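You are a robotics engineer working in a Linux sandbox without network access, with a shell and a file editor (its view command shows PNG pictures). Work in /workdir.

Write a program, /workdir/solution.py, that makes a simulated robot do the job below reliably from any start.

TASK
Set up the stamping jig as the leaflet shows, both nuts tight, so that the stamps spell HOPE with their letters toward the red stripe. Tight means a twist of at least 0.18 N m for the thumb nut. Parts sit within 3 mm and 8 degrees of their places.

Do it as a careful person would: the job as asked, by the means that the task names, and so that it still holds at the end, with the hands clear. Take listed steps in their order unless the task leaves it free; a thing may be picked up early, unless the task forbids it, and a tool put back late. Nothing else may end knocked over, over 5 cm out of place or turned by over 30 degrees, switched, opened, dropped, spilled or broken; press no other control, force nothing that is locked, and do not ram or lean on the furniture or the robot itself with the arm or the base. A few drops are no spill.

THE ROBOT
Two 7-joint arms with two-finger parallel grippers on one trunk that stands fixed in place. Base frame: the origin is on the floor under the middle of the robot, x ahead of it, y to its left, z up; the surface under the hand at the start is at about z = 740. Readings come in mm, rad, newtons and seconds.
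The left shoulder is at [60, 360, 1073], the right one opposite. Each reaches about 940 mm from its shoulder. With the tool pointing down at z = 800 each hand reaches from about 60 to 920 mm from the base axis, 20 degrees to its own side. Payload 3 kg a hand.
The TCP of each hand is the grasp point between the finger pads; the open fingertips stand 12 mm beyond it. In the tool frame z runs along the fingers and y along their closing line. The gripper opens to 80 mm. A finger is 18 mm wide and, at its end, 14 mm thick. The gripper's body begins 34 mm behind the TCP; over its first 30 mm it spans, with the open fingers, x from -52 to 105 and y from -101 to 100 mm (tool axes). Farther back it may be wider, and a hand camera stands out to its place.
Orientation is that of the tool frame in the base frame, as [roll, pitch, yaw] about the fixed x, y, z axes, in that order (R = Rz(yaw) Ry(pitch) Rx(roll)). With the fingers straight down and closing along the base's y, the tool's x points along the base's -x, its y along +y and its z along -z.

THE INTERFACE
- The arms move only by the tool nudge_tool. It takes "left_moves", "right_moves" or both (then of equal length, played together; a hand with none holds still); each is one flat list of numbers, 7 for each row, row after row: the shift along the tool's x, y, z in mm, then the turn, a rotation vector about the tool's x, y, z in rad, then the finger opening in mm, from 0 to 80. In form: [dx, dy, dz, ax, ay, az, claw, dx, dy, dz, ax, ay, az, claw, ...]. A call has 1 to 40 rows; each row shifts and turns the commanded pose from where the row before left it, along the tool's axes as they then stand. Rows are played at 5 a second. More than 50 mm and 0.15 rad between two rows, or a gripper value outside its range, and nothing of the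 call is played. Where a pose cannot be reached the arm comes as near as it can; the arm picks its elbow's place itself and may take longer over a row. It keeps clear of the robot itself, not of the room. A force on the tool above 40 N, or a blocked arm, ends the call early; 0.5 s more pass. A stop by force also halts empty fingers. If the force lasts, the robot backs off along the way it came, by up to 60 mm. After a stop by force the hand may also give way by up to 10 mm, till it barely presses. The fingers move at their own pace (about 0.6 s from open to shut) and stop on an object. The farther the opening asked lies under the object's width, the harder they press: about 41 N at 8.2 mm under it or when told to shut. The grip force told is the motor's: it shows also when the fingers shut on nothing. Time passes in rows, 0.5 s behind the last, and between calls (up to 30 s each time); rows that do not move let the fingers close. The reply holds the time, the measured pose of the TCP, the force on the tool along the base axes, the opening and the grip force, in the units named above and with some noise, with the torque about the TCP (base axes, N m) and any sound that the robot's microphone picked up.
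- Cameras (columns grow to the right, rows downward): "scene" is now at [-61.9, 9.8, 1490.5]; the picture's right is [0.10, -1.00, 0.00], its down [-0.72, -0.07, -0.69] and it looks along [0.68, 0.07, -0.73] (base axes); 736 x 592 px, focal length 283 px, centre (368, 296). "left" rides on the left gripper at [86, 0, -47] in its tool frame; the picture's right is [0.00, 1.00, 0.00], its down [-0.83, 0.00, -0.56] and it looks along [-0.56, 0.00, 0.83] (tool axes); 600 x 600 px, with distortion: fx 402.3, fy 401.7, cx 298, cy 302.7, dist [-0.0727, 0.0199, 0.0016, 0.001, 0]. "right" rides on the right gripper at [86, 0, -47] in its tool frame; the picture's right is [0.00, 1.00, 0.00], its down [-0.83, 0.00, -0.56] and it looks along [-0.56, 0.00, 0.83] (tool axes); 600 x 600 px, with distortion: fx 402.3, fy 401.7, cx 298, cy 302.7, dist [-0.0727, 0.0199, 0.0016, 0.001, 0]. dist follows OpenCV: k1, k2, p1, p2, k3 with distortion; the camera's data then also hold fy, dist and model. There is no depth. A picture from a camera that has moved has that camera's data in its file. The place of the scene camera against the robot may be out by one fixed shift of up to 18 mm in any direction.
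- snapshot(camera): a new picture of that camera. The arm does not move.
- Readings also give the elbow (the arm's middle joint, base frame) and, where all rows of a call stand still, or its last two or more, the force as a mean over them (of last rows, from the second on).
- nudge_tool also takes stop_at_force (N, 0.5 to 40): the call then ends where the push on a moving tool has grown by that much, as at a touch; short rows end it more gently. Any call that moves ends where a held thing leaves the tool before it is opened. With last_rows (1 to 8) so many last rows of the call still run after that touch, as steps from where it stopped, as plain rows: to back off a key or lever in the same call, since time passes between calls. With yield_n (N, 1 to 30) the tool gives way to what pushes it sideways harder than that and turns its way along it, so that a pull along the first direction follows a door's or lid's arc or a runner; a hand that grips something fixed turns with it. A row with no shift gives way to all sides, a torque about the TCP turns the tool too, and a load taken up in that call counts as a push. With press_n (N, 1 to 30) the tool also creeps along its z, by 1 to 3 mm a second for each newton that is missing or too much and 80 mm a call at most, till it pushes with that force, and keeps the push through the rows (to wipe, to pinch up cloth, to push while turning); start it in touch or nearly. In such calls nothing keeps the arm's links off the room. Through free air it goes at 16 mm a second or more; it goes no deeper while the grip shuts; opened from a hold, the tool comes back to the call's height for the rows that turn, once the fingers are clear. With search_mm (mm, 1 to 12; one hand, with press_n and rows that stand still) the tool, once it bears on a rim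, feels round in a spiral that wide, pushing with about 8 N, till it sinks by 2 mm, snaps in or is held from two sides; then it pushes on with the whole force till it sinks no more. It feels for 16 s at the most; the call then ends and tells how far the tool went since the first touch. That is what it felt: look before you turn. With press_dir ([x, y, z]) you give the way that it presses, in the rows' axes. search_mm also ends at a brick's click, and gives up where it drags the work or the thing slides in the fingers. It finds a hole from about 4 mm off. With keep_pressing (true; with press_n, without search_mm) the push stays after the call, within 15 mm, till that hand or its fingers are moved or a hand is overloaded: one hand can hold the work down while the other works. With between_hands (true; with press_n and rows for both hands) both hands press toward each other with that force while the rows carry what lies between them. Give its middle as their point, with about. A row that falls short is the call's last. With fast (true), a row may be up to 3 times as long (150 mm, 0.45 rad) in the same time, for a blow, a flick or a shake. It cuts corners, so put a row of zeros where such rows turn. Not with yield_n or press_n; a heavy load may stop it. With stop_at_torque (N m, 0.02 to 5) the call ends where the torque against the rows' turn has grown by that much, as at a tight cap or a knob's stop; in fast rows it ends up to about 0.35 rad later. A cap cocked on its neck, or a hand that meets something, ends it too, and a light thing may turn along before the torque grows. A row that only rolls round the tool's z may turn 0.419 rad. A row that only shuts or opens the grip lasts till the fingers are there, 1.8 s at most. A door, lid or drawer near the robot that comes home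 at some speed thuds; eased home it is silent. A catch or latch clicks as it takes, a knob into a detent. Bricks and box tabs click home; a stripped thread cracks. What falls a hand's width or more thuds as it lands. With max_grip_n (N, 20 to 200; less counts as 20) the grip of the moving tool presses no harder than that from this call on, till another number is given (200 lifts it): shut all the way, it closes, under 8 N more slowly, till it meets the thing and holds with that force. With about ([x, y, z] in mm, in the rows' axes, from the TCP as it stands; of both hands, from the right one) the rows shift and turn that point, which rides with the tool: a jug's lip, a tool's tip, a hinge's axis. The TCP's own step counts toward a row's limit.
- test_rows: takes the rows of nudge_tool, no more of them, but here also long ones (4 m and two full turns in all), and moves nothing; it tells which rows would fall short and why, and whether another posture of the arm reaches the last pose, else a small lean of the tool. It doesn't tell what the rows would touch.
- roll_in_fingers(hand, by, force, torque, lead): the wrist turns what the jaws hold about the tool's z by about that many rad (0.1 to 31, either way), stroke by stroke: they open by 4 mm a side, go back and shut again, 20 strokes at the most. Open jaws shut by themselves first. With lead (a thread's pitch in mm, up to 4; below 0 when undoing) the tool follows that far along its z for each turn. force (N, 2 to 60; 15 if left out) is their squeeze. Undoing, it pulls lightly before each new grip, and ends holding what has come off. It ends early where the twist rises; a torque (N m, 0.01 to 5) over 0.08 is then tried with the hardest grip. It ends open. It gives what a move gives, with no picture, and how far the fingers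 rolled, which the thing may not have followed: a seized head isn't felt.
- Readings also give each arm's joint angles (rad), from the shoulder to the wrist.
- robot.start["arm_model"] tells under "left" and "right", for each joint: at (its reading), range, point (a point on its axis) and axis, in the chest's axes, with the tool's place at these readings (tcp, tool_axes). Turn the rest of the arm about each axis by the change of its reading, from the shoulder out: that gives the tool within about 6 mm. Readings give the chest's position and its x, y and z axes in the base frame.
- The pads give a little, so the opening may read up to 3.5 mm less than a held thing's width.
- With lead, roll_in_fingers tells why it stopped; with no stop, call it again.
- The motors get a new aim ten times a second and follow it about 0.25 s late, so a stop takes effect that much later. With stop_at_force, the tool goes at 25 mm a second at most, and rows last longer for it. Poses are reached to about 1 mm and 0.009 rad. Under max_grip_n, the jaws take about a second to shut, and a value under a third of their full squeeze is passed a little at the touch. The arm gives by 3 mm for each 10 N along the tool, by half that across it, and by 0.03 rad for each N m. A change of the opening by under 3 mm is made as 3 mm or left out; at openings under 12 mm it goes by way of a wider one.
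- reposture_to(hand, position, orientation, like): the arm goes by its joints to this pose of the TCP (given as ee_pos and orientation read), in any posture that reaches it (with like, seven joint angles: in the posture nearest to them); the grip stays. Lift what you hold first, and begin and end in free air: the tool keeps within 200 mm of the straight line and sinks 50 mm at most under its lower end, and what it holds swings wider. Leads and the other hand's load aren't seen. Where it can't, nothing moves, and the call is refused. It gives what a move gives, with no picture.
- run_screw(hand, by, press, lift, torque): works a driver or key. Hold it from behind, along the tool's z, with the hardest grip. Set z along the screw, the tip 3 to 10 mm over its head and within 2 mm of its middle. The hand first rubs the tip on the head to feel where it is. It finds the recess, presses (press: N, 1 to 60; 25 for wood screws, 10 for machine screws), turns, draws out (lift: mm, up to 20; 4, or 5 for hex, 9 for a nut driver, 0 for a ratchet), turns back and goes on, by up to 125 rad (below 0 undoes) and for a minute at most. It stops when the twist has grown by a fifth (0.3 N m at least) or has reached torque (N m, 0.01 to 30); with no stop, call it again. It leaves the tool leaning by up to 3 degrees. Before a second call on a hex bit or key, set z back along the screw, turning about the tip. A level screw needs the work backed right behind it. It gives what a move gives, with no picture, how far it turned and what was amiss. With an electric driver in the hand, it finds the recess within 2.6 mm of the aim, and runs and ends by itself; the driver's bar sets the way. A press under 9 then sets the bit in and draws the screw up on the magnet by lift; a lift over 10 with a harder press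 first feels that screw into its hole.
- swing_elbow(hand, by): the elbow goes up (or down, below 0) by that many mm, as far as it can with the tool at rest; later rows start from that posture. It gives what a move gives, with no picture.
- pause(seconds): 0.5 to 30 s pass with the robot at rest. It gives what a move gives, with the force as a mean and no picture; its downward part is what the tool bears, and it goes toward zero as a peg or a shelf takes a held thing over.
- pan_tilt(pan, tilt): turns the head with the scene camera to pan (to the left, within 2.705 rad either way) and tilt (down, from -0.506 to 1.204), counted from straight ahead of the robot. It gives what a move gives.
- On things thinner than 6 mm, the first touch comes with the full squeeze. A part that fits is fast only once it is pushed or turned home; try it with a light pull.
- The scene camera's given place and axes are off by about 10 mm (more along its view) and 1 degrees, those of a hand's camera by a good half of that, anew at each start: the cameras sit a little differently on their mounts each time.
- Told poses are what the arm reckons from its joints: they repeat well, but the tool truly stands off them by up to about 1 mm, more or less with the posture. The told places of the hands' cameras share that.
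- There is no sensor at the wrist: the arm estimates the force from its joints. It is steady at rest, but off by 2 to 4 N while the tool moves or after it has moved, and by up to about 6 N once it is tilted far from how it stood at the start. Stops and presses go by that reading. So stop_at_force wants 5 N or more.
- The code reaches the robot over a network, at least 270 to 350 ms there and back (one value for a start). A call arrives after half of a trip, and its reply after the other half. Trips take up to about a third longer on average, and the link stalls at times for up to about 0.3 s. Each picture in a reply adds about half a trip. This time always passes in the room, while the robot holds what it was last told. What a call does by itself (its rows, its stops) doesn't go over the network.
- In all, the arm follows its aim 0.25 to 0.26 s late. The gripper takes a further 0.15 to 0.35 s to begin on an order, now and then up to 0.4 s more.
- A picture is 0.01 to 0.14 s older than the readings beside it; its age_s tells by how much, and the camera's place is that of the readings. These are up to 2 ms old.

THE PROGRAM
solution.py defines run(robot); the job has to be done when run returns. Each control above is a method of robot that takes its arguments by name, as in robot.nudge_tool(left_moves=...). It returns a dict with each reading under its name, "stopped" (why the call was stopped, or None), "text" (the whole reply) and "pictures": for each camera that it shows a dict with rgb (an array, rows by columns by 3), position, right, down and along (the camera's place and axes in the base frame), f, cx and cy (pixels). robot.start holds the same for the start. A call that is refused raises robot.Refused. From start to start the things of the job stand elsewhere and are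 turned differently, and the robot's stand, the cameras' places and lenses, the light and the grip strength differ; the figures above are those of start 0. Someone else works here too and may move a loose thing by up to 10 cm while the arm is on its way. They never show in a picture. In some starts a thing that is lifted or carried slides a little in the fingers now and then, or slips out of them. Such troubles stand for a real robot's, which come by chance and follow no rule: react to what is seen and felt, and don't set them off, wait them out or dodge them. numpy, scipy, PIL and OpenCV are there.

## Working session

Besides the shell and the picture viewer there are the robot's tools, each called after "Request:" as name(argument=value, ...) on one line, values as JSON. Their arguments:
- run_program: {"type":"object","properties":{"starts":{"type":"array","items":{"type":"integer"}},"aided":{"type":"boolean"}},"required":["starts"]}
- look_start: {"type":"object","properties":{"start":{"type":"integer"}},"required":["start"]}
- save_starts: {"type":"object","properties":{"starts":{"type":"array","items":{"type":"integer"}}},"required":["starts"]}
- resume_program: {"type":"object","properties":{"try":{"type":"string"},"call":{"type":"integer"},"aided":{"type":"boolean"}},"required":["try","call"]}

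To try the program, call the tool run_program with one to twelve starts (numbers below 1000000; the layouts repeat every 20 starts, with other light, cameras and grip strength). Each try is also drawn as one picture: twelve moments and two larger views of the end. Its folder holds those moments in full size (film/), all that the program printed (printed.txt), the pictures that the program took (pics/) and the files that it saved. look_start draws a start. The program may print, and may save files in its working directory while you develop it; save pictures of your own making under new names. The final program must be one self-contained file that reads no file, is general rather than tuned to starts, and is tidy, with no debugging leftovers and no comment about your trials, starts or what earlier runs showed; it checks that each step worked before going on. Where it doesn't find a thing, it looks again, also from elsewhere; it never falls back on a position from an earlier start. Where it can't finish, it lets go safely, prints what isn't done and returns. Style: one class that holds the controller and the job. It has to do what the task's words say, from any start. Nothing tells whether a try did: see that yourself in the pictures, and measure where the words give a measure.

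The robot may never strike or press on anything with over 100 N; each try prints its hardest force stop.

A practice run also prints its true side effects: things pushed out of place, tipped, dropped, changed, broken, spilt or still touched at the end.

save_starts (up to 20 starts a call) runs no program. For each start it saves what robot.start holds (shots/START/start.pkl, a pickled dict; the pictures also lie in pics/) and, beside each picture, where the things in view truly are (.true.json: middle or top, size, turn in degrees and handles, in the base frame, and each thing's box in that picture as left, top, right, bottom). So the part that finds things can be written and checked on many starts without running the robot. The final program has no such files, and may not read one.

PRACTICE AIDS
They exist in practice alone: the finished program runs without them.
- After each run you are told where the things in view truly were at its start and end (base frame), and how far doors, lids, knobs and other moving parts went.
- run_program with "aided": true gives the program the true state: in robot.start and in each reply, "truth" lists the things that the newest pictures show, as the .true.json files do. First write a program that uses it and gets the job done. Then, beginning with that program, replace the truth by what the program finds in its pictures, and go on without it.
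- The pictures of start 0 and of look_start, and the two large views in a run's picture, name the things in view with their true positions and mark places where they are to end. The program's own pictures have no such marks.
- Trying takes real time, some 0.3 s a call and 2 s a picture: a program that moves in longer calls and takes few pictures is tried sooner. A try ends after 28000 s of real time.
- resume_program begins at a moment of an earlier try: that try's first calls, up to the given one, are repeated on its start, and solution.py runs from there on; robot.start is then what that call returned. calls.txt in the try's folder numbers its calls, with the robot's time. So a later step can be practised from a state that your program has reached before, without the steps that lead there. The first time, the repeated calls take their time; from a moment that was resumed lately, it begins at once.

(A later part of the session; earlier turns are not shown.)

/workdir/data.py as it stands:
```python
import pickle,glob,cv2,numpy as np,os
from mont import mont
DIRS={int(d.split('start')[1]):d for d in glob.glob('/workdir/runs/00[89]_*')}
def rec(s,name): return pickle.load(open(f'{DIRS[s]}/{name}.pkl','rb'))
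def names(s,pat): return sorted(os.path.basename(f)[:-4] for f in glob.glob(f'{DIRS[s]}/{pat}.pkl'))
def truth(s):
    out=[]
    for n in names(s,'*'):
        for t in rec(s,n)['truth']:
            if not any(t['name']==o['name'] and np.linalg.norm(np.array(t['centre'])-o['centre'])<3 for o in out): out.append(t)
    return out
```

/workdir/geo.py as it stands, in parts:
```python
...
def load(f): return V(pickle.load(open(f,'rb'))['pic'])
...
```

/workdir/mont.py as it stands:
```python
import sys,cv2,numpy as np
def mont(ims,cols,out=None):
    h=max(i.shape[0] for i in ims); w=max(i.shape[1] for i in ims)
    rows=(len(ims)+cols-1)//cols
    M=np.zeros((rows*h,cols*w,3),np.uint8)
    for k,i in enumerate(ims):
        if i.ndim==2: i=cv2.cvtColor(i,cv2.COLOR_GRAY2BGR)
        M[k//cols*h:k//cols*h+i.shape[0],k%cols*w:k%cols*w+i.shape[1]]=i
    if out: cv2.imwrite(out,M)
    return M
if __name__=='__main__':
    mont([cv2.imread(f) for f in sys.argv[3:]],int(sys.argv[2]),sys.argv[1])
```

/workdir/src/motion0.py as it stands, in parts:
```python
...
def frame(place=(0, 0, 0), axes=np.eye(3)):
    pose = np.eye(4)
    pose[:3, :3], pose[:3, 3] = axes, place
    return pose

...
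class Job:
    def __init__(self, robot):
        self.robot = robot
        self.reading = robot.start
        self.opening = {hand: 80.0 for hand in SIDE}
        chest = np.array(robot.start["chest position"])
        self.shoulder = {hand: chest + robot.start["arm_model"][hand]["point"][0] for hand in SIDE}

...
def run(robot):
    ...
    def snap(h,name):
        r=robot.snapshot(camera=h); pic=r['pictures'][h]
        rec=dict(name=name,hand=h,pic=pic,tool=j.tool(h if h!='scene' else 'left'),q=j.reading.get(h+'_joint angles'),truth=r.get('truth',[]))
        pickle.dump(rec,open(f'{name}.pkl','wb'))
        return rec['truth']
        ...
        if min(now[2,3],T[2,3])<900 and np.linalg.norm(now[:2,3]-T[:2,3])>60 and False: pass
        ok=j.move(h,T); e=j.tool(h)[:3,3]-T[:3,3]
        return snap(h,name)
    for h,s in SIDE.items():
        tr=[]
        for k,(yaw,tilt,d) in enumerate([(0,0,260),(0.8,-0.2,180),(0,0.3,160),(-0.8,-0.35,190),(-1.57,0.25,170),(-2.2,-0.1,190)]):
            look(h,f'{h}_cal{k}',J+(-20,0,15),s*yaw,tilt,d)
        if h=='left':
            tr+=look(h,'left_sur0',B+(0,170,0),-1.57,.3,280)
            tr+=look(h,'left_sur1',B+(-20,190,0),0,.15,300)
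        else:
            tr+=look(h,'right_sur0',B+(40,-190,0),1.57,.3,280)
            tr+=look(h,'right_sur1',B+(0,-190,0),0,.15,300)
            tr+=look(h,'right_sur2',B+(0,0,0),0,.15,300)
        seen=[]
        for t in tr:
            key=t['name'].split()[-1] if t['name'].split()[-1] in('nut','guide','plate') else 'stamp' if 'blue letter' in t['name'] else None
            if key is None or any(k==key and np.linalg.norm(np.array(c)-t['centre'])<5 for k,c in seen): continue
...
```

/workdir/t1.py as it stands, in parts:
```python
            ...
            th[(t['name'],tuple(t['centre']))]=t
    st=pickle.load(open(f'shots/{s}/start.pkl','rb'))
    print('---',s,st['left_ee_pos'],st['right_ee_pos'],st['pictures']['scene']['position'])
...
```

View /workdir/v/a.png

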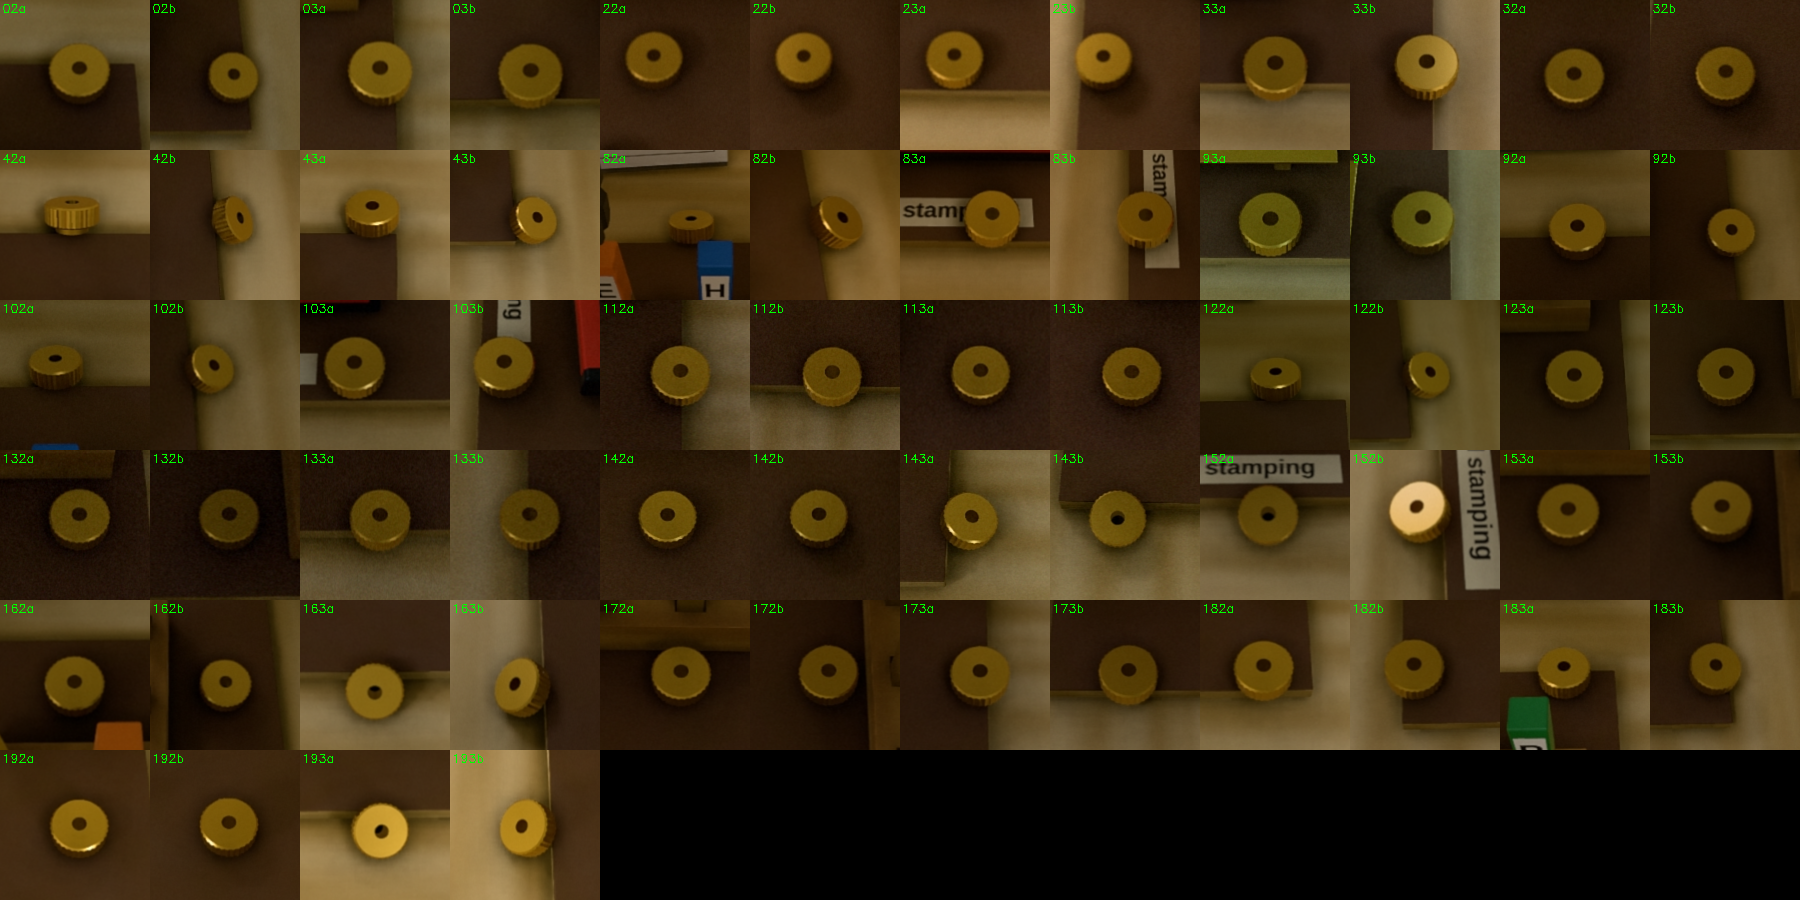

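```bash
cd /workdir; python - <<'E'
from data import *
ims=[]
def add(s,n):
    im=cv2.resize(np.ascontiguousarray(rec(s,n)['pic']['rgb'][::-1,::-1,::-1]),(300,300),interpolation=cv2.INTER_AREA); cv2.putText(im,f'{s} {n}',(5,295),0,.5,(0,255,0),1); ims.append(im)
for k in range(6): add(0,f'left_cal{k}')
for k in range(6): add(11,f'right_cal{k}')
for s in (3,9,13,16,15,19): add(s,'left_sur1')
for s in (0,13,16,8,15,19): add(s,names(s,'left_guide*b')[0])
for s in (4,10,12,14,17,18): add(s,'left_sur0')
for s in (4,8,11,16,17,19): add(s,names(s,'right_stamp*b')[0])
mont(ims,6,'v/a.png')
E
```

```text
(no output)
```

View /workdir/v/a.png

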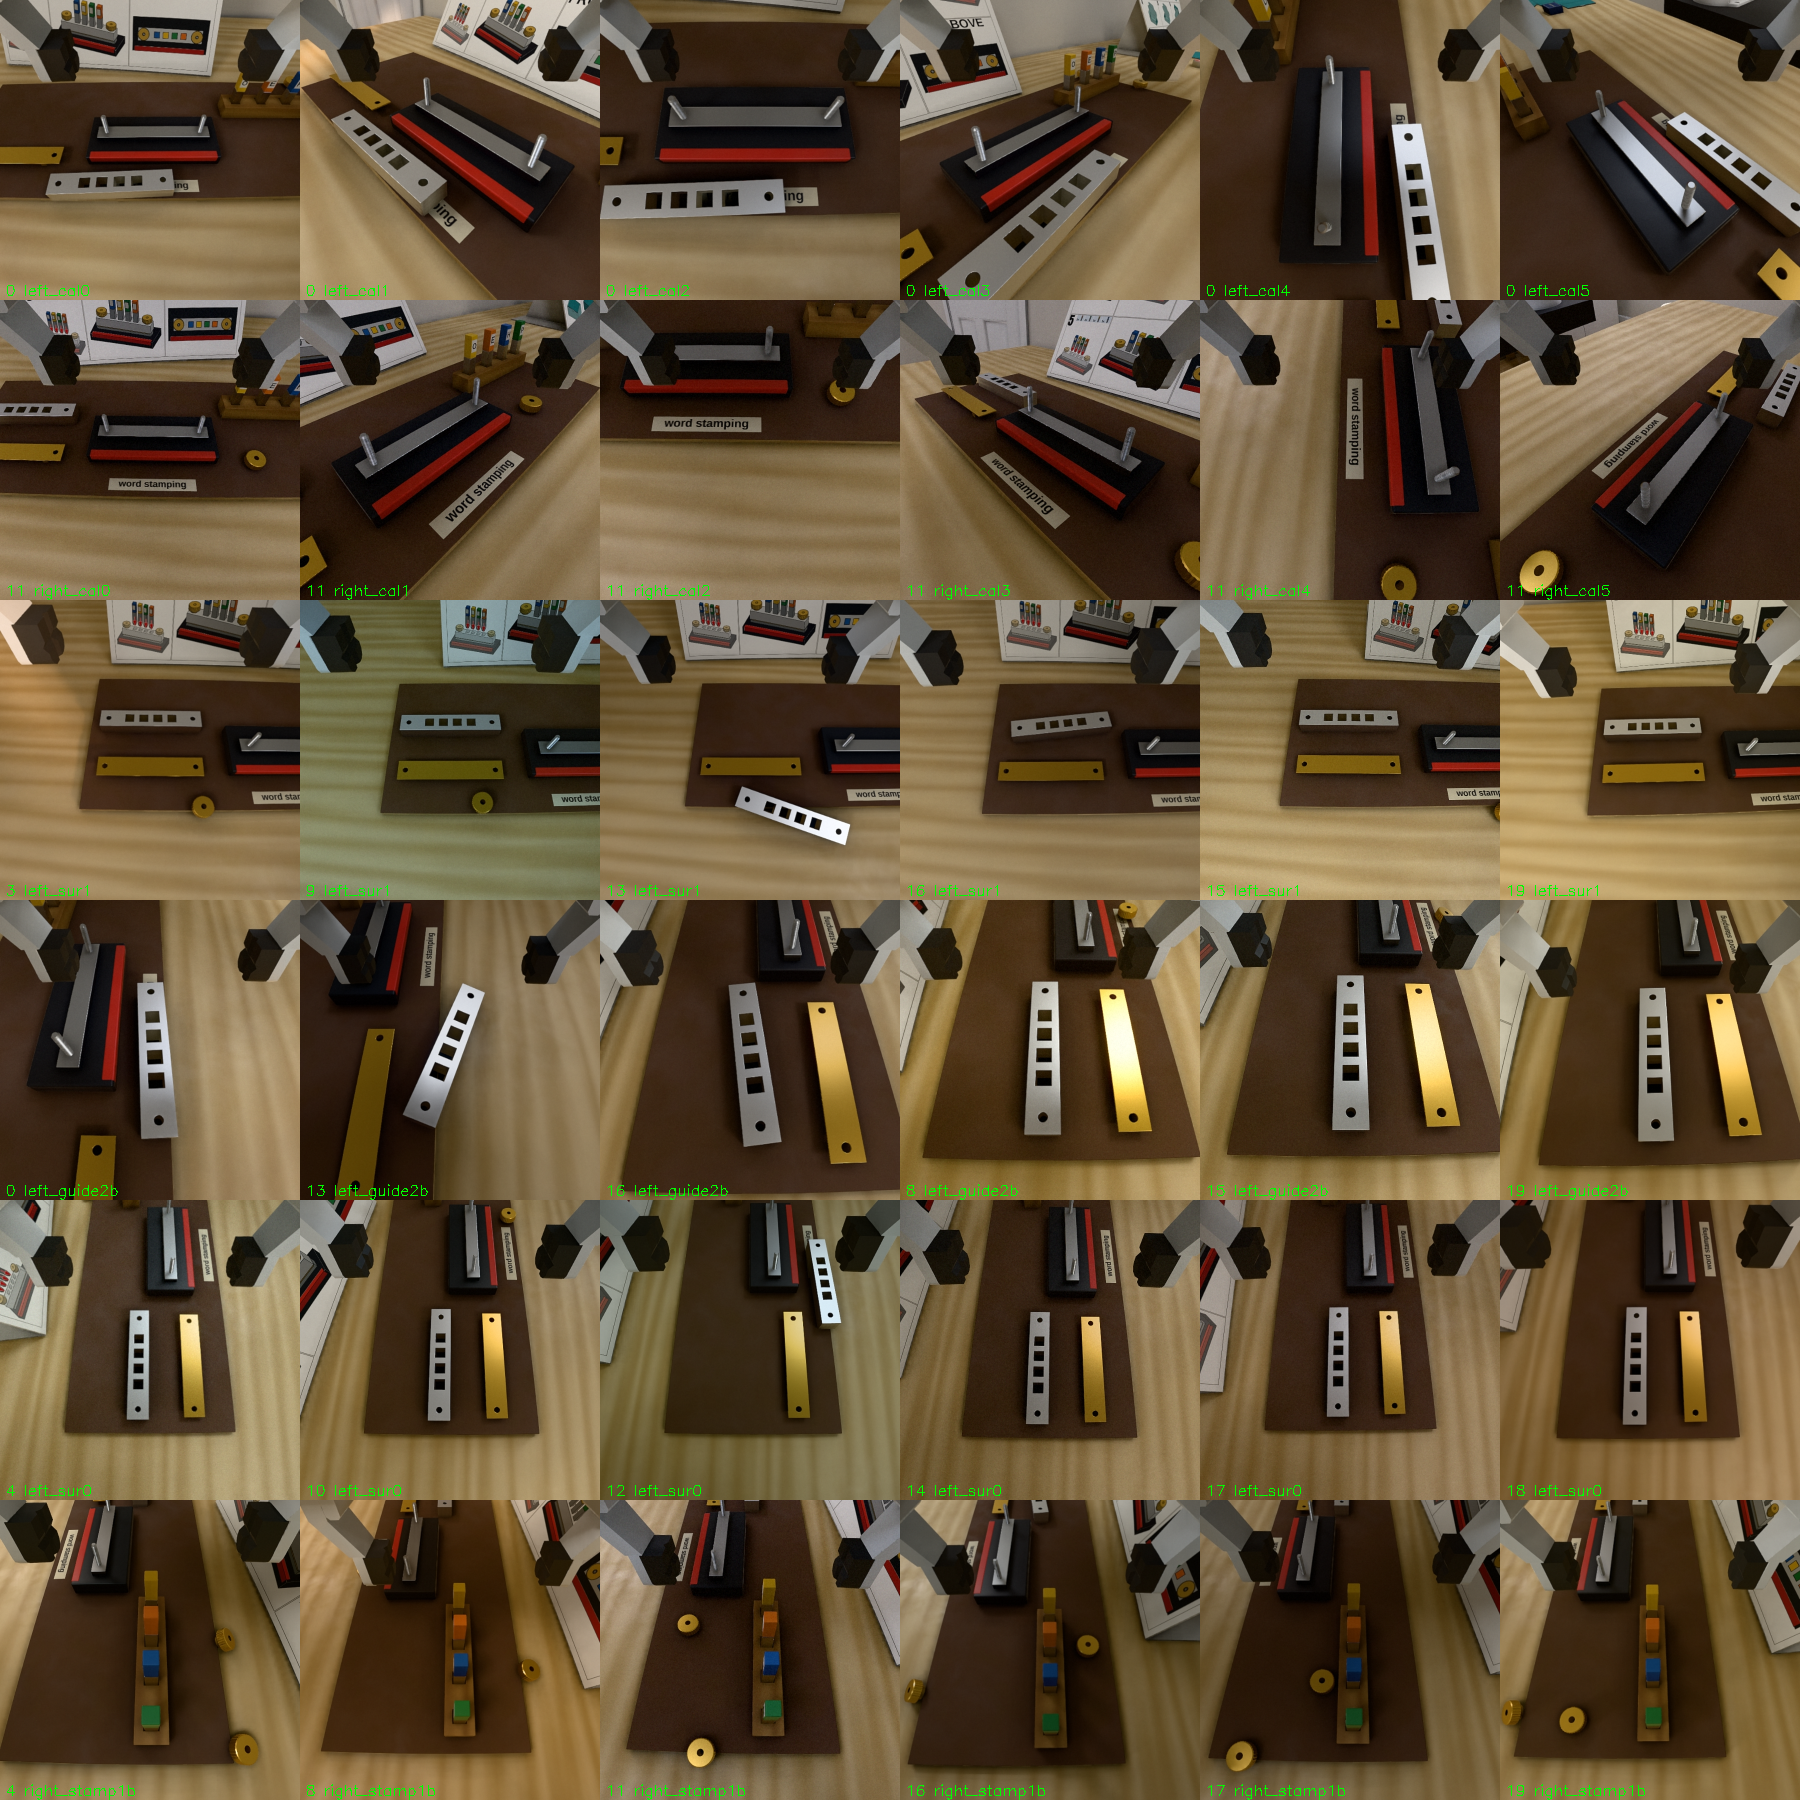

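```bash
cd /workdir/src && cat > p1_geom.py <<'E'
"""Sets up the stamping jig: plate, guide, two thumb nuts, then the stamps that spell the word.

Lengths are in mm, angles in rad, and a pose is a 4 x 4 matrix. The jig's frame lies on the
board under the middle of the jig, with x pointing away from the red stripe and z up. A loose
part's frame lies in the middle of its top face, with y along its length.
"""
from itertools import combinations, permutations, product
from types import SimpleNamespace

import cv2
import numpy as np
from scipy.ndimage import gaussian_filter1d, maximum_filter
from scipy.spatial.transform import Rotation

QUARTER = np.pi / 2
SIDE = {"left": 1, "right": -1}
inverse = np.linalg.inv
length = np.linalg.norm


# ---------------------------------------------------------------- geometry

def shift(x=0.0, y=0.0, z=0.0):
    pose = np.eye(4)
    pose[:3, 3] = x, y, z
    return pose


def turn(x=0.0, y=0.0, z=0.0):
    pose = np.eye(4)
    pose[:3, :3] = cv2.Rodrigues(np.array([x, y, z], float))[0]
    return pose


def nudged(pose, change):
    """The pose, shifted along and turned about its own axes."""
    return pose @ shift(*change[:3]) @ turn(*change[3:6])


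def place(pose):
    return pose[:3, 3]


def apply(pose, points):
    return np.asarray(points, float) @ pose[:3, :3].T + pose[:3, 3]


def twist(pose):
    return Rotation.from_matrix(pose[:3, :3]).as_rotvec()


def heading(pose):
    return np.arctan2(-pose[0, 1], pose[1, 1])


def lean(pose):
    return np.arccos(min(1.0, abs(pose[2, 2])))


def wrap(angle):
    return (angle + np.pi) % (2 * np.pi) - np.pi


def hand_axes(yaw, tilt=0.0, roll=0.0):
    """Fingers down; at yaw 0 the camera is on the robot's side, and a tilt raises the camera."""
    return turn(z=yaw) @ turn(y=tilt) @ turn(x=roll) @ turn(y=np.pi)


def corners(box):
    return np.array(list(product(*box)), float)


def shell(box, pitch):
    """Points all over the surface of a box."""
    grid = corners([np.linspace(low, high, int(np.ceil((high - low) / pitch)) + 1) for low, high in box])
    return grid[np.isclose(grid[:, :, None], box).any((1, 2))]


def depth_outside(box, points):
    """Distance of points from a box, below zero inside it."""
    low, high = np.transpose(box)
    out = np.maximum(low - points, points - high)
    return length(np.maximum(out, 0), axis=-1) + np.minimum(out.max(-1), 0)


# ---------------------------------------------------------------- shapes
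# A shape lists points on a thing's edges, each as [point, direction of the edge, normal of its face].

def edge(start, end, normal=(0, 0, 1), pitch=4.0):
    start, along = np.array(start, float), np.subtract(end, start)
    shares = np.linspace(0, 1, max(2, round(length(along) / pitch)) + 2)[1:-1]
    return np.array([[start + share * along, along / length(along), normal] for share in shares])


def rectangle(x, y, z, half_x, half_y, pitch=4.0):
    ring = [(x + a * half_x, y + b * half_y, z) for a, b in [(1, 1), (-1, 1), (-1, -1), (1, -1), (1, 1)]]
    return np.vstack([edge(start, end, pitch=pitch) for start, end in zip(ring, ring[1:])])


def circle(y, z, radius, count):
    angles = np.arange(count) * 2 * np.pi / count
    return np.array([[(radius * c, y + radius * s, z), (-s, c, 0), (0, 0, 1)]
                     for c, s in zip(np.cos(angles), np.sin(angles))])


def carried(pose, shape):
    return shape @ pose[:3, :3].T + np.outer((1, 0, 0), place(pose))


# ---------------------------------------------------------------- pictures

def read_picture(picture):
    axes = np.transpose([picture["right"], picture["down"], picture["along"]])
    eye = shift(*picture["position"]) @ turn(*Rotation.from_matrix(axes).as_rotvec())
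    lens = np.array([[picture["f"], 0, picture["cx"]], [0, picture.get("fy", picture["f"]), picture["cy"]], [0, 0, 1]])
    image = cv2.GaussianBlur(picture["rgb"].astype(np.float32), (0, 0), 0.7)
    return SimpleNamespace(eye=eye, lens=lens, warp=np.array(picture.get("dist", np.zeros(5)), float), image=image,
                           open=np.pad(np.ones(np.subtract(image.shape[:2], 12), np.uint8), 6))


def to_pixels(view, points):
    """Pixels of points that are given in the camera's frame."""
    x, y = np.moveaxis(points[..., :2] / np.maximum(points[..., 2:], 1), -1, 0)
    k1, k2, p1, p2, k3 = view.warp
    r2 = np.minimum(x * x + y * y, 3)
    gain = 1 + r2 * (k1 + r2 * (k2 + r2 * k3))
    bent = [x * gain + 2 * p1 * x * y + p2 * (r2 + 2 * x * x), y * gain + p1 * (r2 + 2 * y * y) + 2 * p2 * x * y]
    return np.stack(bent, -1) * np.diag(view.lens)[:2] + view.lens[:2, 2]


def project(view, points):
    return to_pixels(view, apply(inverse(view.eye), points))


def sample(image, pixels):
    """The image's values at pixels; zero outside it."""
    flat = pixels.reshape(-1, 2).astype(np.float32)
    grid = np.resize(flat, (len(flat) // 1000 + 1, 1000, 2))
    values = cv2.remap(image, grid, None, cv2.INTER_LINEAR).reshape(-1, *image.shape[2:])
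    return values[:len(flat)].reshape(pixels.shape[:-1] + image.shape[2:])


def cover(view, points, margin):
    """Marks as hidden what lies behind a convex body."""
    hull = cv2.convexHull(np.clip(project(view, points), -3000, 3000).astype(np.int32))
    cv2.fillConvexPoly(view.open, hull, 0)
    cv2.polylines(view.open, [hull], True, 0, 2 * margin + 1)


def plan_view(view, pose, span_x, span_y, pitch):
    """The picture laid flat on the x-y plane of a pose: points, their colours and which are in view."""
    x, y = np.meshgrid(np.arange(*span_x, pitch), np.arange(*span_y, pitch), indexing="ij")
    points = apply(pose, np.stack([x, y, 0 * x], -1))
    pixels = project(view, points)
    return points, sample(view.image, pixels), sample(view.open, pixels) > 0


def at_height(view, points, z):
    """Where the lines of sight through points meet a level plane."""
    rays = points - place(view.eye)
    return place(view.eye) + rays * (z - view.eye[2, 3]) / rays[..., 2:]


def redness(colours):
    return (colours[..., 0] - colours[..., 1]) / (colours[..., 0] + colours[..., 1] + 12)


def saturation(colours):
    return np.ptp(colours, axis=-1) / (colours.max(-1) + 6)


def edge_pixels(view, shapes):
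    """Pixels of edge points given in the camera's frame, the directions across them, and which can be seen."""
    points, along, normals = np.moveaxis(shapes, -2, 0)
    pixels = to_pixels(view, points)
    across = (to_pixels(view, points + 0.1 * along) - pixels)[..., ::-1] * (1, -1)
    across /= length(across, axis=-1, keepdims=True) + 1e-9
    facing = (points * normals).sum(-1) < -0.15 * length(points, axis=-1)
    return pixels, across, facing & (sample(view.open, pixels) > 0)


def find_edges(view, shape, reach):
    """The picture's edges within reach (pixels) of a shape given in the camera's frame."""
    pixels, across, seen = edge_pixels(view, shape)
    steps = np.arange(-reach - 2, reach + 2.01, 0.25)
    lines = pixels[:, None] + steps[:, None] * across[:, None]
    along = across[:, None, ::-1] * (1, -1)
    profile = np.mean([sample(view.image, lines + side * along) for side in (-1, 0, 1)], axis=0)
    slope = 4 * length(gaussian_filter1d(profile, 2.5, axis=1, order=1), axis=2)
    peaks = (slope >= np.roll(slope, 1, 1)) & (slope > np.roll(slope, -1, 1)) & (abs(steps) < reach)
    merit = peaks * np.sqrt(slope) * np.exp(-0.5 * (steps / reach) ** 2)
    best, index = np.clip(merit.argmax(1), 1, len(steps) - 2), np.arange(len(shape))
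    before, peak, after = (slope[index, best + side] for side in (-1, 0, 1))
    offset = steps[best] + 0.25 * np.clip((before - after) / (2 * (before - 2 * peak + after) - 1e-6), -1, 1)
    contrast = peak / (length(profile[index, best], axis=1) + 60)
    weight = seen * merit.any(1) * np.clip((contrast - 0.012) / 0.03, 0, 1)
    return pixels + offset[:, None] * across, across, weight, seen


def fit(shape, views, posing, spread, reaches):
    """Fits a shape to the edges in pictures.

    posing(values) gives the shape's pose in each camera's frame; the values start at zero and are
    expected within spread. Returns them, the share of the edge points in view that were found
    where they should be, and the share of all edge points that were in view.
    """
    state = np.zeros(len(spread))
    for reach in reaches:
        found = [find_edges(view, carried(pose, shape), reach) for view, pose in zip(views, posing(state * spread))]
        pixels, across, weight, seen = (np.concatenate(part) for part in zip(*found))

        def misses(trial):
            drawn = [to_pixels(view, apply(pose, shape[:, 0])) for view, pose in zip(views, posing(trial * spread))]
            return ((np.concatenate(drawn) - pixels) * across).sum(1)

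        miss = misses(state)
        slopes = np.transpose([(misses(state + 1e-3 * unit) - miss) / 1e-3 for unit in np.eye(len(state))])
        step = np.zeros(len(state))
        for scale in np.geomspace(reach, max(0.5, reach / 4), 8):
            weighted = slopes.T * weight / (1 + ((miss + slopes @ step) / scale) ** 2) / max(1, scale) ** 2
            step = -np.linalg.solve(weighted @ slopes + np.eye(len(state)), weighted @ miss + state)
        state += step
    hits = weight * (abs(misses(state)) < 1.2)
    return state * spread, hits.sum() / max(1, seen.sum()), seen.mean()


def refine(shape, views, pose, spread, reaches=(6, 4, 3, 2, 2)):
    """The pose that fits best near a given one, the share of edges found and the share in view."""
    change, found, seen = fit(shape, views, lambda values: [inverse(v.eye) @ nudged(pose, values) for v in views],
                              np.array(spread, float), reaches)
    return nudged(pose, change), found, seen


def edge_merit(shape, views, poses, width):
    """For each of many poses, how strongly the pictures change across the shape's edges."""
    total, count = 0.0, 0.0
    for view in views:
        local = inverse(view.eye) @ np.asarray(poses)
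        shapes = np.einsum("hij,nkj->hnki", local[:, :3, :3], shape)
        shapes[:, :, 0] += local[:, None, :3, 3]
        pixels, across, seen = edge_pixels(view, shapes)
        soft = cv2.GaussianBlur(view.image, (0, 0), 0.6 * width)
        one, other = sample(soft, pixels + width * across), sample(soft, pixels - width * across)
        contrast = length(one - other, axis=-1) / (length(one + other, axis=-1) / 2 + 60)
        total, count = total + (seen * np.tanh(contrast / 0.2)).sum(1), count + seen.sum(1)
    return total / np.maximum(count, 0.4 * len(shape) * len(views))
E
cd .. && cat > e1.py <<'E'
exec(open('/workdir/src/p1_geom.py').read())
from data import *
np.set_printoptions(suppress=True,precision=2,linewidth=200)
LABEL=rectangle(-64,0,0.1,8,55)
STRIPE=np.vstack([edge((-25.7,-79.5,20),(-25.7,79.5,20)),edge((-35,-79.5,20),(-25.7,-79.5,20),pitch=1.5),edge((-35,79.5,20),(-25.7,79.5,20),pitch=1.5)])
ANVIL=rectangle(0,0,27.7,9,72)
BOARD=rectangle(30,0,0,110,280,12)
def stripes(view,z,near=None):
    points,colours,seen=plan_view(view,shift(z=z),(300,1000),(-450,450),1.5)
    red=redness(colours)*seen
    out=[]
    for level in (0.55,0.42,0.3):
        count,labels,stats,_=cv2.connectedComponentsWithStats((red>level).astype(np.uint8))
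        for k in np.flatnonzero(stats[1:,4]>150)+1:
            xy=points[labels==k][:,:2]; mid=xy.mean(0); ax=np.linalg.svd(xy-mid,full_matrices=False)[2]
            a,b=((xy-mid)@ax.T).T
            lo,hi=np.percentile(a,[1,99])
            if 120<hi-lo<200 and b.std()<8:
                mid=mid+ax[0]*(lo+hi)/2
                for sg in (1,-1): out.append((shift(*mid,z-20)@turn(z=np.arctan2(-sg*ax[0,0],sg*ax[0,1]))@shift(30.5),hi-lo,level))
    return out
PATCH=[((-35,-26),(-75,75),20,(160,30,20)),((-20,-13),(-80,80),19,(15,15,15)),((14,32),(-80,80),19,(15,15,15)),((-6,6),(-50,50),28,(110,110,110)),((-69,-59),(-50,50),0,(130,120,95)),
 ((45,130),(-90,100),0,(60,35,22)),((-70,40),(-270,-100),0,(60,35,22)),((-115,-92),(-280,280),-9,(150,120,70)),((-80,140),(295,320),-9,(150,120,70)),((-80,140),(-320,-295),-9,(150,120,70))]
PP=np.vstack([corners([np.linspace(*x,3),np.linspace(*y,12),[z]]) for x,y,z,c in PATCH]); PC=np.repeat([p[3] for p in PATCH],36,0).astype(float)
def likeness(view,jig):
    px=project(view,apply(jig,PP)); seen=sample(view.open,px)>0
    if seen.sum()<100: return 0
    a=np.log(sample(view.image,px)[seen]+15); b=np.log(PC[seen]+15); a-=a.mean(0); b=b-b.mean(0)
    return (a*b).sum()/length(a)/length(b)
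def spot(view,z):
    c=sorted([(likeness(view,j),j,l,lv) for j,l,lv in stripes(view,z+20)],key=lambda c:-c[0])
    return c
if __name__=='__main__':
  for s in sorted(DIRS):
    tr=truth(s); J=np.array([t for t in tr if t['name']=='stamping jig'][0]['centre'][:2])
    st=pickle.load(open(f'shots/{s}/start.pkl','rb'))
    for nm,pic in [('scene',rec(s,'scene')['pic']),('start',st['pictures']['scene'])]+[(n[:1]+n[-1],rec(s,n)['pic']) for n in names(s,'*cal*')]:
        c=spot(read_picture(pic),749)
        if not c: print(s,nm,'none',end='; '); continue
        far=[k[0] for k in c if length(place(k[1])-place(c[0][1]))>30]
        if len(nm)>2 or c[0][0]<0.65 or length(place(c[0][1])[:2]-J)>35: print(s,nm,round(c[0][0],2),(place(c[0][1])[:2]-J).round(),round(heading(c[0][1]),2),round(c[0][2]),c[0][3],np.round(far[:1],2),end='; ')
    print()
E
python e1.py
```

```text
0 scene 0.82 [-35.  11.] -0.0 154 0.42 [0.39]; 0 start 0.81 [-35.  10.] -0.0 153 0.42 [0.39]; 0 l5 0.6 [-2.  5.] 0.02 154 0.42 [0.01]; 0 r3 0.61 [-3. -3.] 0.01 162 0.3 [0.03]; 0 r5 0.62 [ 2. -1.] 0.01 163 0.3 [-0.04]; 
2 scene 0.24 [254. 134.] -0.36 121 0.3 [-0.13]; 2 start none; 
3 scene 0.37 [251. -72.] 0.03 125 0.3 [0.24]; 3 start 0.37 [250. -73.] 0.03 126 0.3 [0.3]; 3 l1 0.57 [-1.  3.] -0.01 170 0.3 [-0.05]; 3 l3 0.52 [-2. -3.] -0.0 169 0.3 [0.47]; 
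4 scene 0.62 [-25. -11.] 0.01 144 0.55 [0.04]; 4 start 0.65 [-25.  -9.] 0.01 144 0.55 [0.43]; 4 r1 0.5 [0. 0.] -0.01 166 0.55 [0.49]; 4 r3 0.52 [0. 5.] -0.01 171 0.3 [-0.05]; 
8 scene 0.7 [-27. -13.] -0.02 142 0.55 [0.43]; 8 start 0.71 [-27. -15.] -0.02 144 0.55 [0.4]; 8 r1 0.61 [-4. -5.] -0.01 147 0.42 [0.]; 8 r2 0.58 [ -3. -10.] -0.01 144 0.42 [-0.22]; 
9 scene none; 9 start none; 9 l3 0.56 [-3.  2.] -0.01 163 0.3 [0.44]; 
10 scene 0.67 [ 3. 14.] -0.01 150 0.55 [0.41]; 10 start 0.68 [ 3. 14.] -0.0 150 0.55 [0.41]; 10 r3 0.6 [-7.  9.] 0.01 161 0.3 [0.39]; 
11 scene none; 11 start none; 11 r1 0.64 [-5. -1.] -0.01 152 0.42 [0.1]; 11 r2 0.63 [-5. -4.] 0.0 153 0.42 [-0.17]; 
12 scene 0.62 [-17.  14.] 0.02 146 0.55 [0.45]; 12 start 0.58 [-18.  15.] 0.02 147 0.55 [0.42]; 12 l3 0.49 [-3. -1.] -0.0 162 0.3 [0.45]; 12 l5 0.62 [-2. -0.] -0.0 160 0.3 [-0.05]; 
13 scene 0.44 [276.  -1.] 0.04 127 0.3 [0.29]; 13 start 0.44 [276.  -1.] 0.04 127 0.3 [-0.16]; 
14 scene 0.84 [-15.  -3.] -0.01 150 0.55 [0.46]; 14 start 0.84 [-15.  -4.] -0.01 152 0.55 [0.42]; 
15 scene 0.81 [ -4. -12.] -0.02 148 0.55 [0.39]; 15 start 0.81 [ -4. -12.] -0.02 150 0.55 [0.4]; 15 l1 0.64 [2. 5.] -0.0 162 0.42 [-0.12]; 15 l3 0.54 [ 2. -5.] 0.01 164 0.3 [0.48]; 15 l5 0.64 [-4. -5.] 0.01 162 0.3 [-0.23]; 15 r3 0.61 [-0.  6.] 0.01 163 0.3 [-0.04]; 
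16 scene 0.8 [-11.  -7.] 0.02 152 0.55 [0.44]; 16 start 0.81 [-11.  -7.] 0.02 152 0.55 [0.44]; 16 r5 none; 
17 scene 0.83 [ 1. -8.] -0.03 150 0.55 [0.4]; 17 start 0.83 [ 1. -7.] -0.03 151 0.55 [0.16]; 17 l3 0.64 [-1. -3.] 0.02 161 0.3 [0.61]; 
18 scene 0.83 [-20.  13.] 0.01 144 0.55 [0.39]; 18 start 0.82 [-20.  13.] 0.0 146 0.55 [0.26]; 18 l1 0.57 [-6. -0.] 0.01 167 0.55 [-0.04]; 18 l2 0.62 [2. 1.] 0.0 169 0.55 [-0.13]; 18 l3 0.54 [-3.  4.] 0.01 169 0.42 [-0.01]; 18 l5 0.61 [ 2. -2.] 0.01 170 0.3 [-0.13]; 
19 scene 0.69 [-31.   5.] 0.0 147 0.55 [0.06]; 19 start 0.73 [-30.   4.] -0.02 147 0.55 [0.1]; 
```

```bash
cd /workdir/src && cat >> p1_geom.py <<'E'


def climb(merit, spread, first=400, rounds=8):
    """Looks for the values, within about spread of zero, with the most merit. Returns both."""
    dice = np.random.default_rng(0)
    spread = np.array(spread, float)
    trials = dice.uniform(-1, 1, (first, len(spread))) * spread
    merits = merit(trials)
    for scale in first ** (-1 / len(spread)) * np.geomspace(1, 0.15, rounds):
        best = np.argsort(-merits)[:12]
        fresh = np.repeat(trials[best], 12, 0) + dice.normal(size=(144, len(spread))) * spread * scale
        trials, merits = np.vstack([trials[best], fresh]), np.concatenate([merits[best], merit(fresh)])
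    return trials[merits.argmax()], merits.max()


def painted(patches):
    """Points and their colours on level patches, of which each hides the earlier ones."""
    points, colours = np.zeros((0, 3)), np.zeros((0, 3))
    for (x, y), z, pitch, colour in patches:
        free = depth_outside([x, y], points[:, :2]) > 2
        fresh = corners([np.linspace(low + 3, high - 3, 2 + int((high - low) / step))
                         for (low, high), step in zip((x, y), pitch)] + [[z]])
        points, colours = np.vstack([points[free], fresh]), np.vstack([colours[free], [colour] * len(fresh)])
    return points, colours


def likeness(view, paint, poses):
    """For each of many poses in the camera's frame, how well the picture's colours follow painted points."""
    pixels = to_pixels(view, paint[0] @ poses[:, :3, :3].transpose(0, 2, 1) + poses[:, None, :3, 3])
    seen = (sample(view.open, pixels) > 0)[..., None]
    count = seen.sum(1, keepdims=True) + 1e-3
    one, other = (seen * (logs - (seen * logs).sum(1, keepdims=True) / count)
                  for logs in (np.log(sample(view.image, pixels) + 15), np.log(paint[1] + 15)))
    one, other = (logs - 0.5 * logs.mean(2, keepdims=True) for logs in (one, other))
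    match = (one * other).sum((1, 2)) / np.sqrt((one * one).sum((1, 2)) * (other * other).sum((1, 2)) + 1e-6)
    return match * np.minimum(1, count.ravel() / (0.4 * len(paint[0])))
E
cd .. && cat > e1.py <<'E'
exec(open('/workdir/src/p1_geom.py').read())
from data import *
import time
np.set_printoptions(suppress=True,precision=2,linewidth=200)
LABEL=rectangle(-64,0,0.1,8,55)
STRIPE=np.vstack([edge((-25.7,-79.5,20),(-25.7,79.5,20)),edge((-35,-79.5,20),(-25.7,-79.5,20),pitch=1.5),edge((-35,79.5,20),(-25.7,79.5,20),pitch=1.5)])
ANVIL=rectangle(0,0,27.7,9,72)
BOARD=rectangle(30,0,0,110,280,12)
JIG_PAINT=painted([([(-115,160),(-315,315)],-9,(22,30),(150,120,70)),([(-80,140),(-280,280)],0,(30,30),(60,35,22)),([(-72,-56),(-55,55)],0,(20,10),(130,120,95)),
  ([(-35,35),(-85,85)],19,(12,14),(15,15,15)),([(-36,-26),(-80,80)],20,(20,7),(160,30,20)),([(-9,9),(-72,72)],28,(20,10),(110,110,110))])
def spot(view,middle,span,first):
    def poses(tr): return np.array([middle@shift(x,y)@turn(z=a) for x,y,a in tr])
    v,m=climb(lambda tr: likeness(view,JIG_PAINT,inverse(view.eye)@poses(tr)),span,first)
    return poses([v])[0],m
if __name__=='__main__':
  print(len(JIG_PAINT[0]))
  for s in sorted(DIRS):
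    tr=truth(s); J=np.array([t for t in tr if t['name']=='stamping jig'][0]['centre'][:2])
    st=pickle.load(open(f'shots/{s}/start.pkl','rb'))
    t0=time.time()
    for nm,pic in [('scene',rec(s,'scene')['pic']),('start',st['pictures']['scene'])]:
        j,m=spot(read_picture(pic),shift(650,0,749),(250,300,.6),5000)
        print(s,nm,round(m,2),(place(j)[:2]-J).round(),round(heading(j),2),end='; ')
    j,m=spot(read_picture(rec(s,'left_cal0')['pic']),j,(60,60,.1),600)
    print(round(m,2),(place(j)[:2]-J).round(),round(heading(j),2),round(time.time()-t0,1))
E
python e1.py
```

```text
429
0 scene 0.76 [-33.  12.] -0.01; 0 start 0.75 [-33.  12.] 0.0; 0.86 [-4. -3.] -0.0 2.9
2 scene 0.77 [2. 5.] 0.01; 2 start 0.76 [2. 6.] 0.01; 0.86 [-2. -6.] 0.01 2.6
3 scene 0.79 [-3. -5.] 0.02; 3 start 0.79 [-2. -4.] 0.02; 0.89 [3. 3.] -0.04 2.3
4 scene 0.79 [-17. -10.] 0.01; 4 start 0.78 [-16. -10.] 0.0; 0.85 [-5.  0.] -0.01 2.4
8 scene 0.77 [-21. -13.] -0.0; 8 start 0.78 [-21. -13.] -0.0; 0.83 [-2.  4.] -0.01 2.3
9 scene 0.78 [-21.  -9.] -0.01; 9 start 0.77 [-21. -10.] -0.0; 0.91 [-0. -3.] -0.01 2.1
10 scene 0.79 [11. 18.] 0.02; 10 start 0.78 [11. 18.] 0.02; 0.9 [ 0. -5.] -0.01 2.4
11 scene 0.76 [-12.  18.] 0.02; 11 start 0.76 [-12.  19.] 0.03; 0.83 [-4. -1.] -0.03 2.1
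12 scene 0.78 [-8. 14.] 0.01; 12 start 0.77 [-8. 14.] 0.01; 0.87 [1. 2.] 0.01 2.1
13 scene 0.83 [-9. 10.] 0.0; 13 start 0.81 [-10.  10.] -0.01; 0.85 [ 0. -0.] -0.0 2.0
14 scene 0.81 [-12.  -1.] -0.02; 14 start 0.8 [-13.  -1.] -0.0; 0.88 [-6. -0.] -0.02 1.9
15 scene 0.81 [  1. -11.] -0.02; 15 start 0.8 [  1. -10.] -0.02; 0.91 [ 6. -2.] -0.01 2.2
16 scene 0.81 [-6. -9.] 0.01; 16 start 0.81 [-7. -9.] 0.01; 0.89 [-6. -2.] -0.0 2.2
17 scene 0.84 [  4. -10.] -0.03; 17 start 0.84 [  4. -10.] -0.03; 0.9 [ 1. -4.] 0.01 2.1
18 scene 0.78 [-16.  11.] -0.02; 18 start 0.77 [-16.  10.] -0.02; 0.87 [-1.  3.] -0.02 2.1
19 scene 0.77 [-23.   4.] -0.02; 19 start 0.76 [-23.   4.] -0.02; 0.83 [-8. -4.] 0.0 2.5
```

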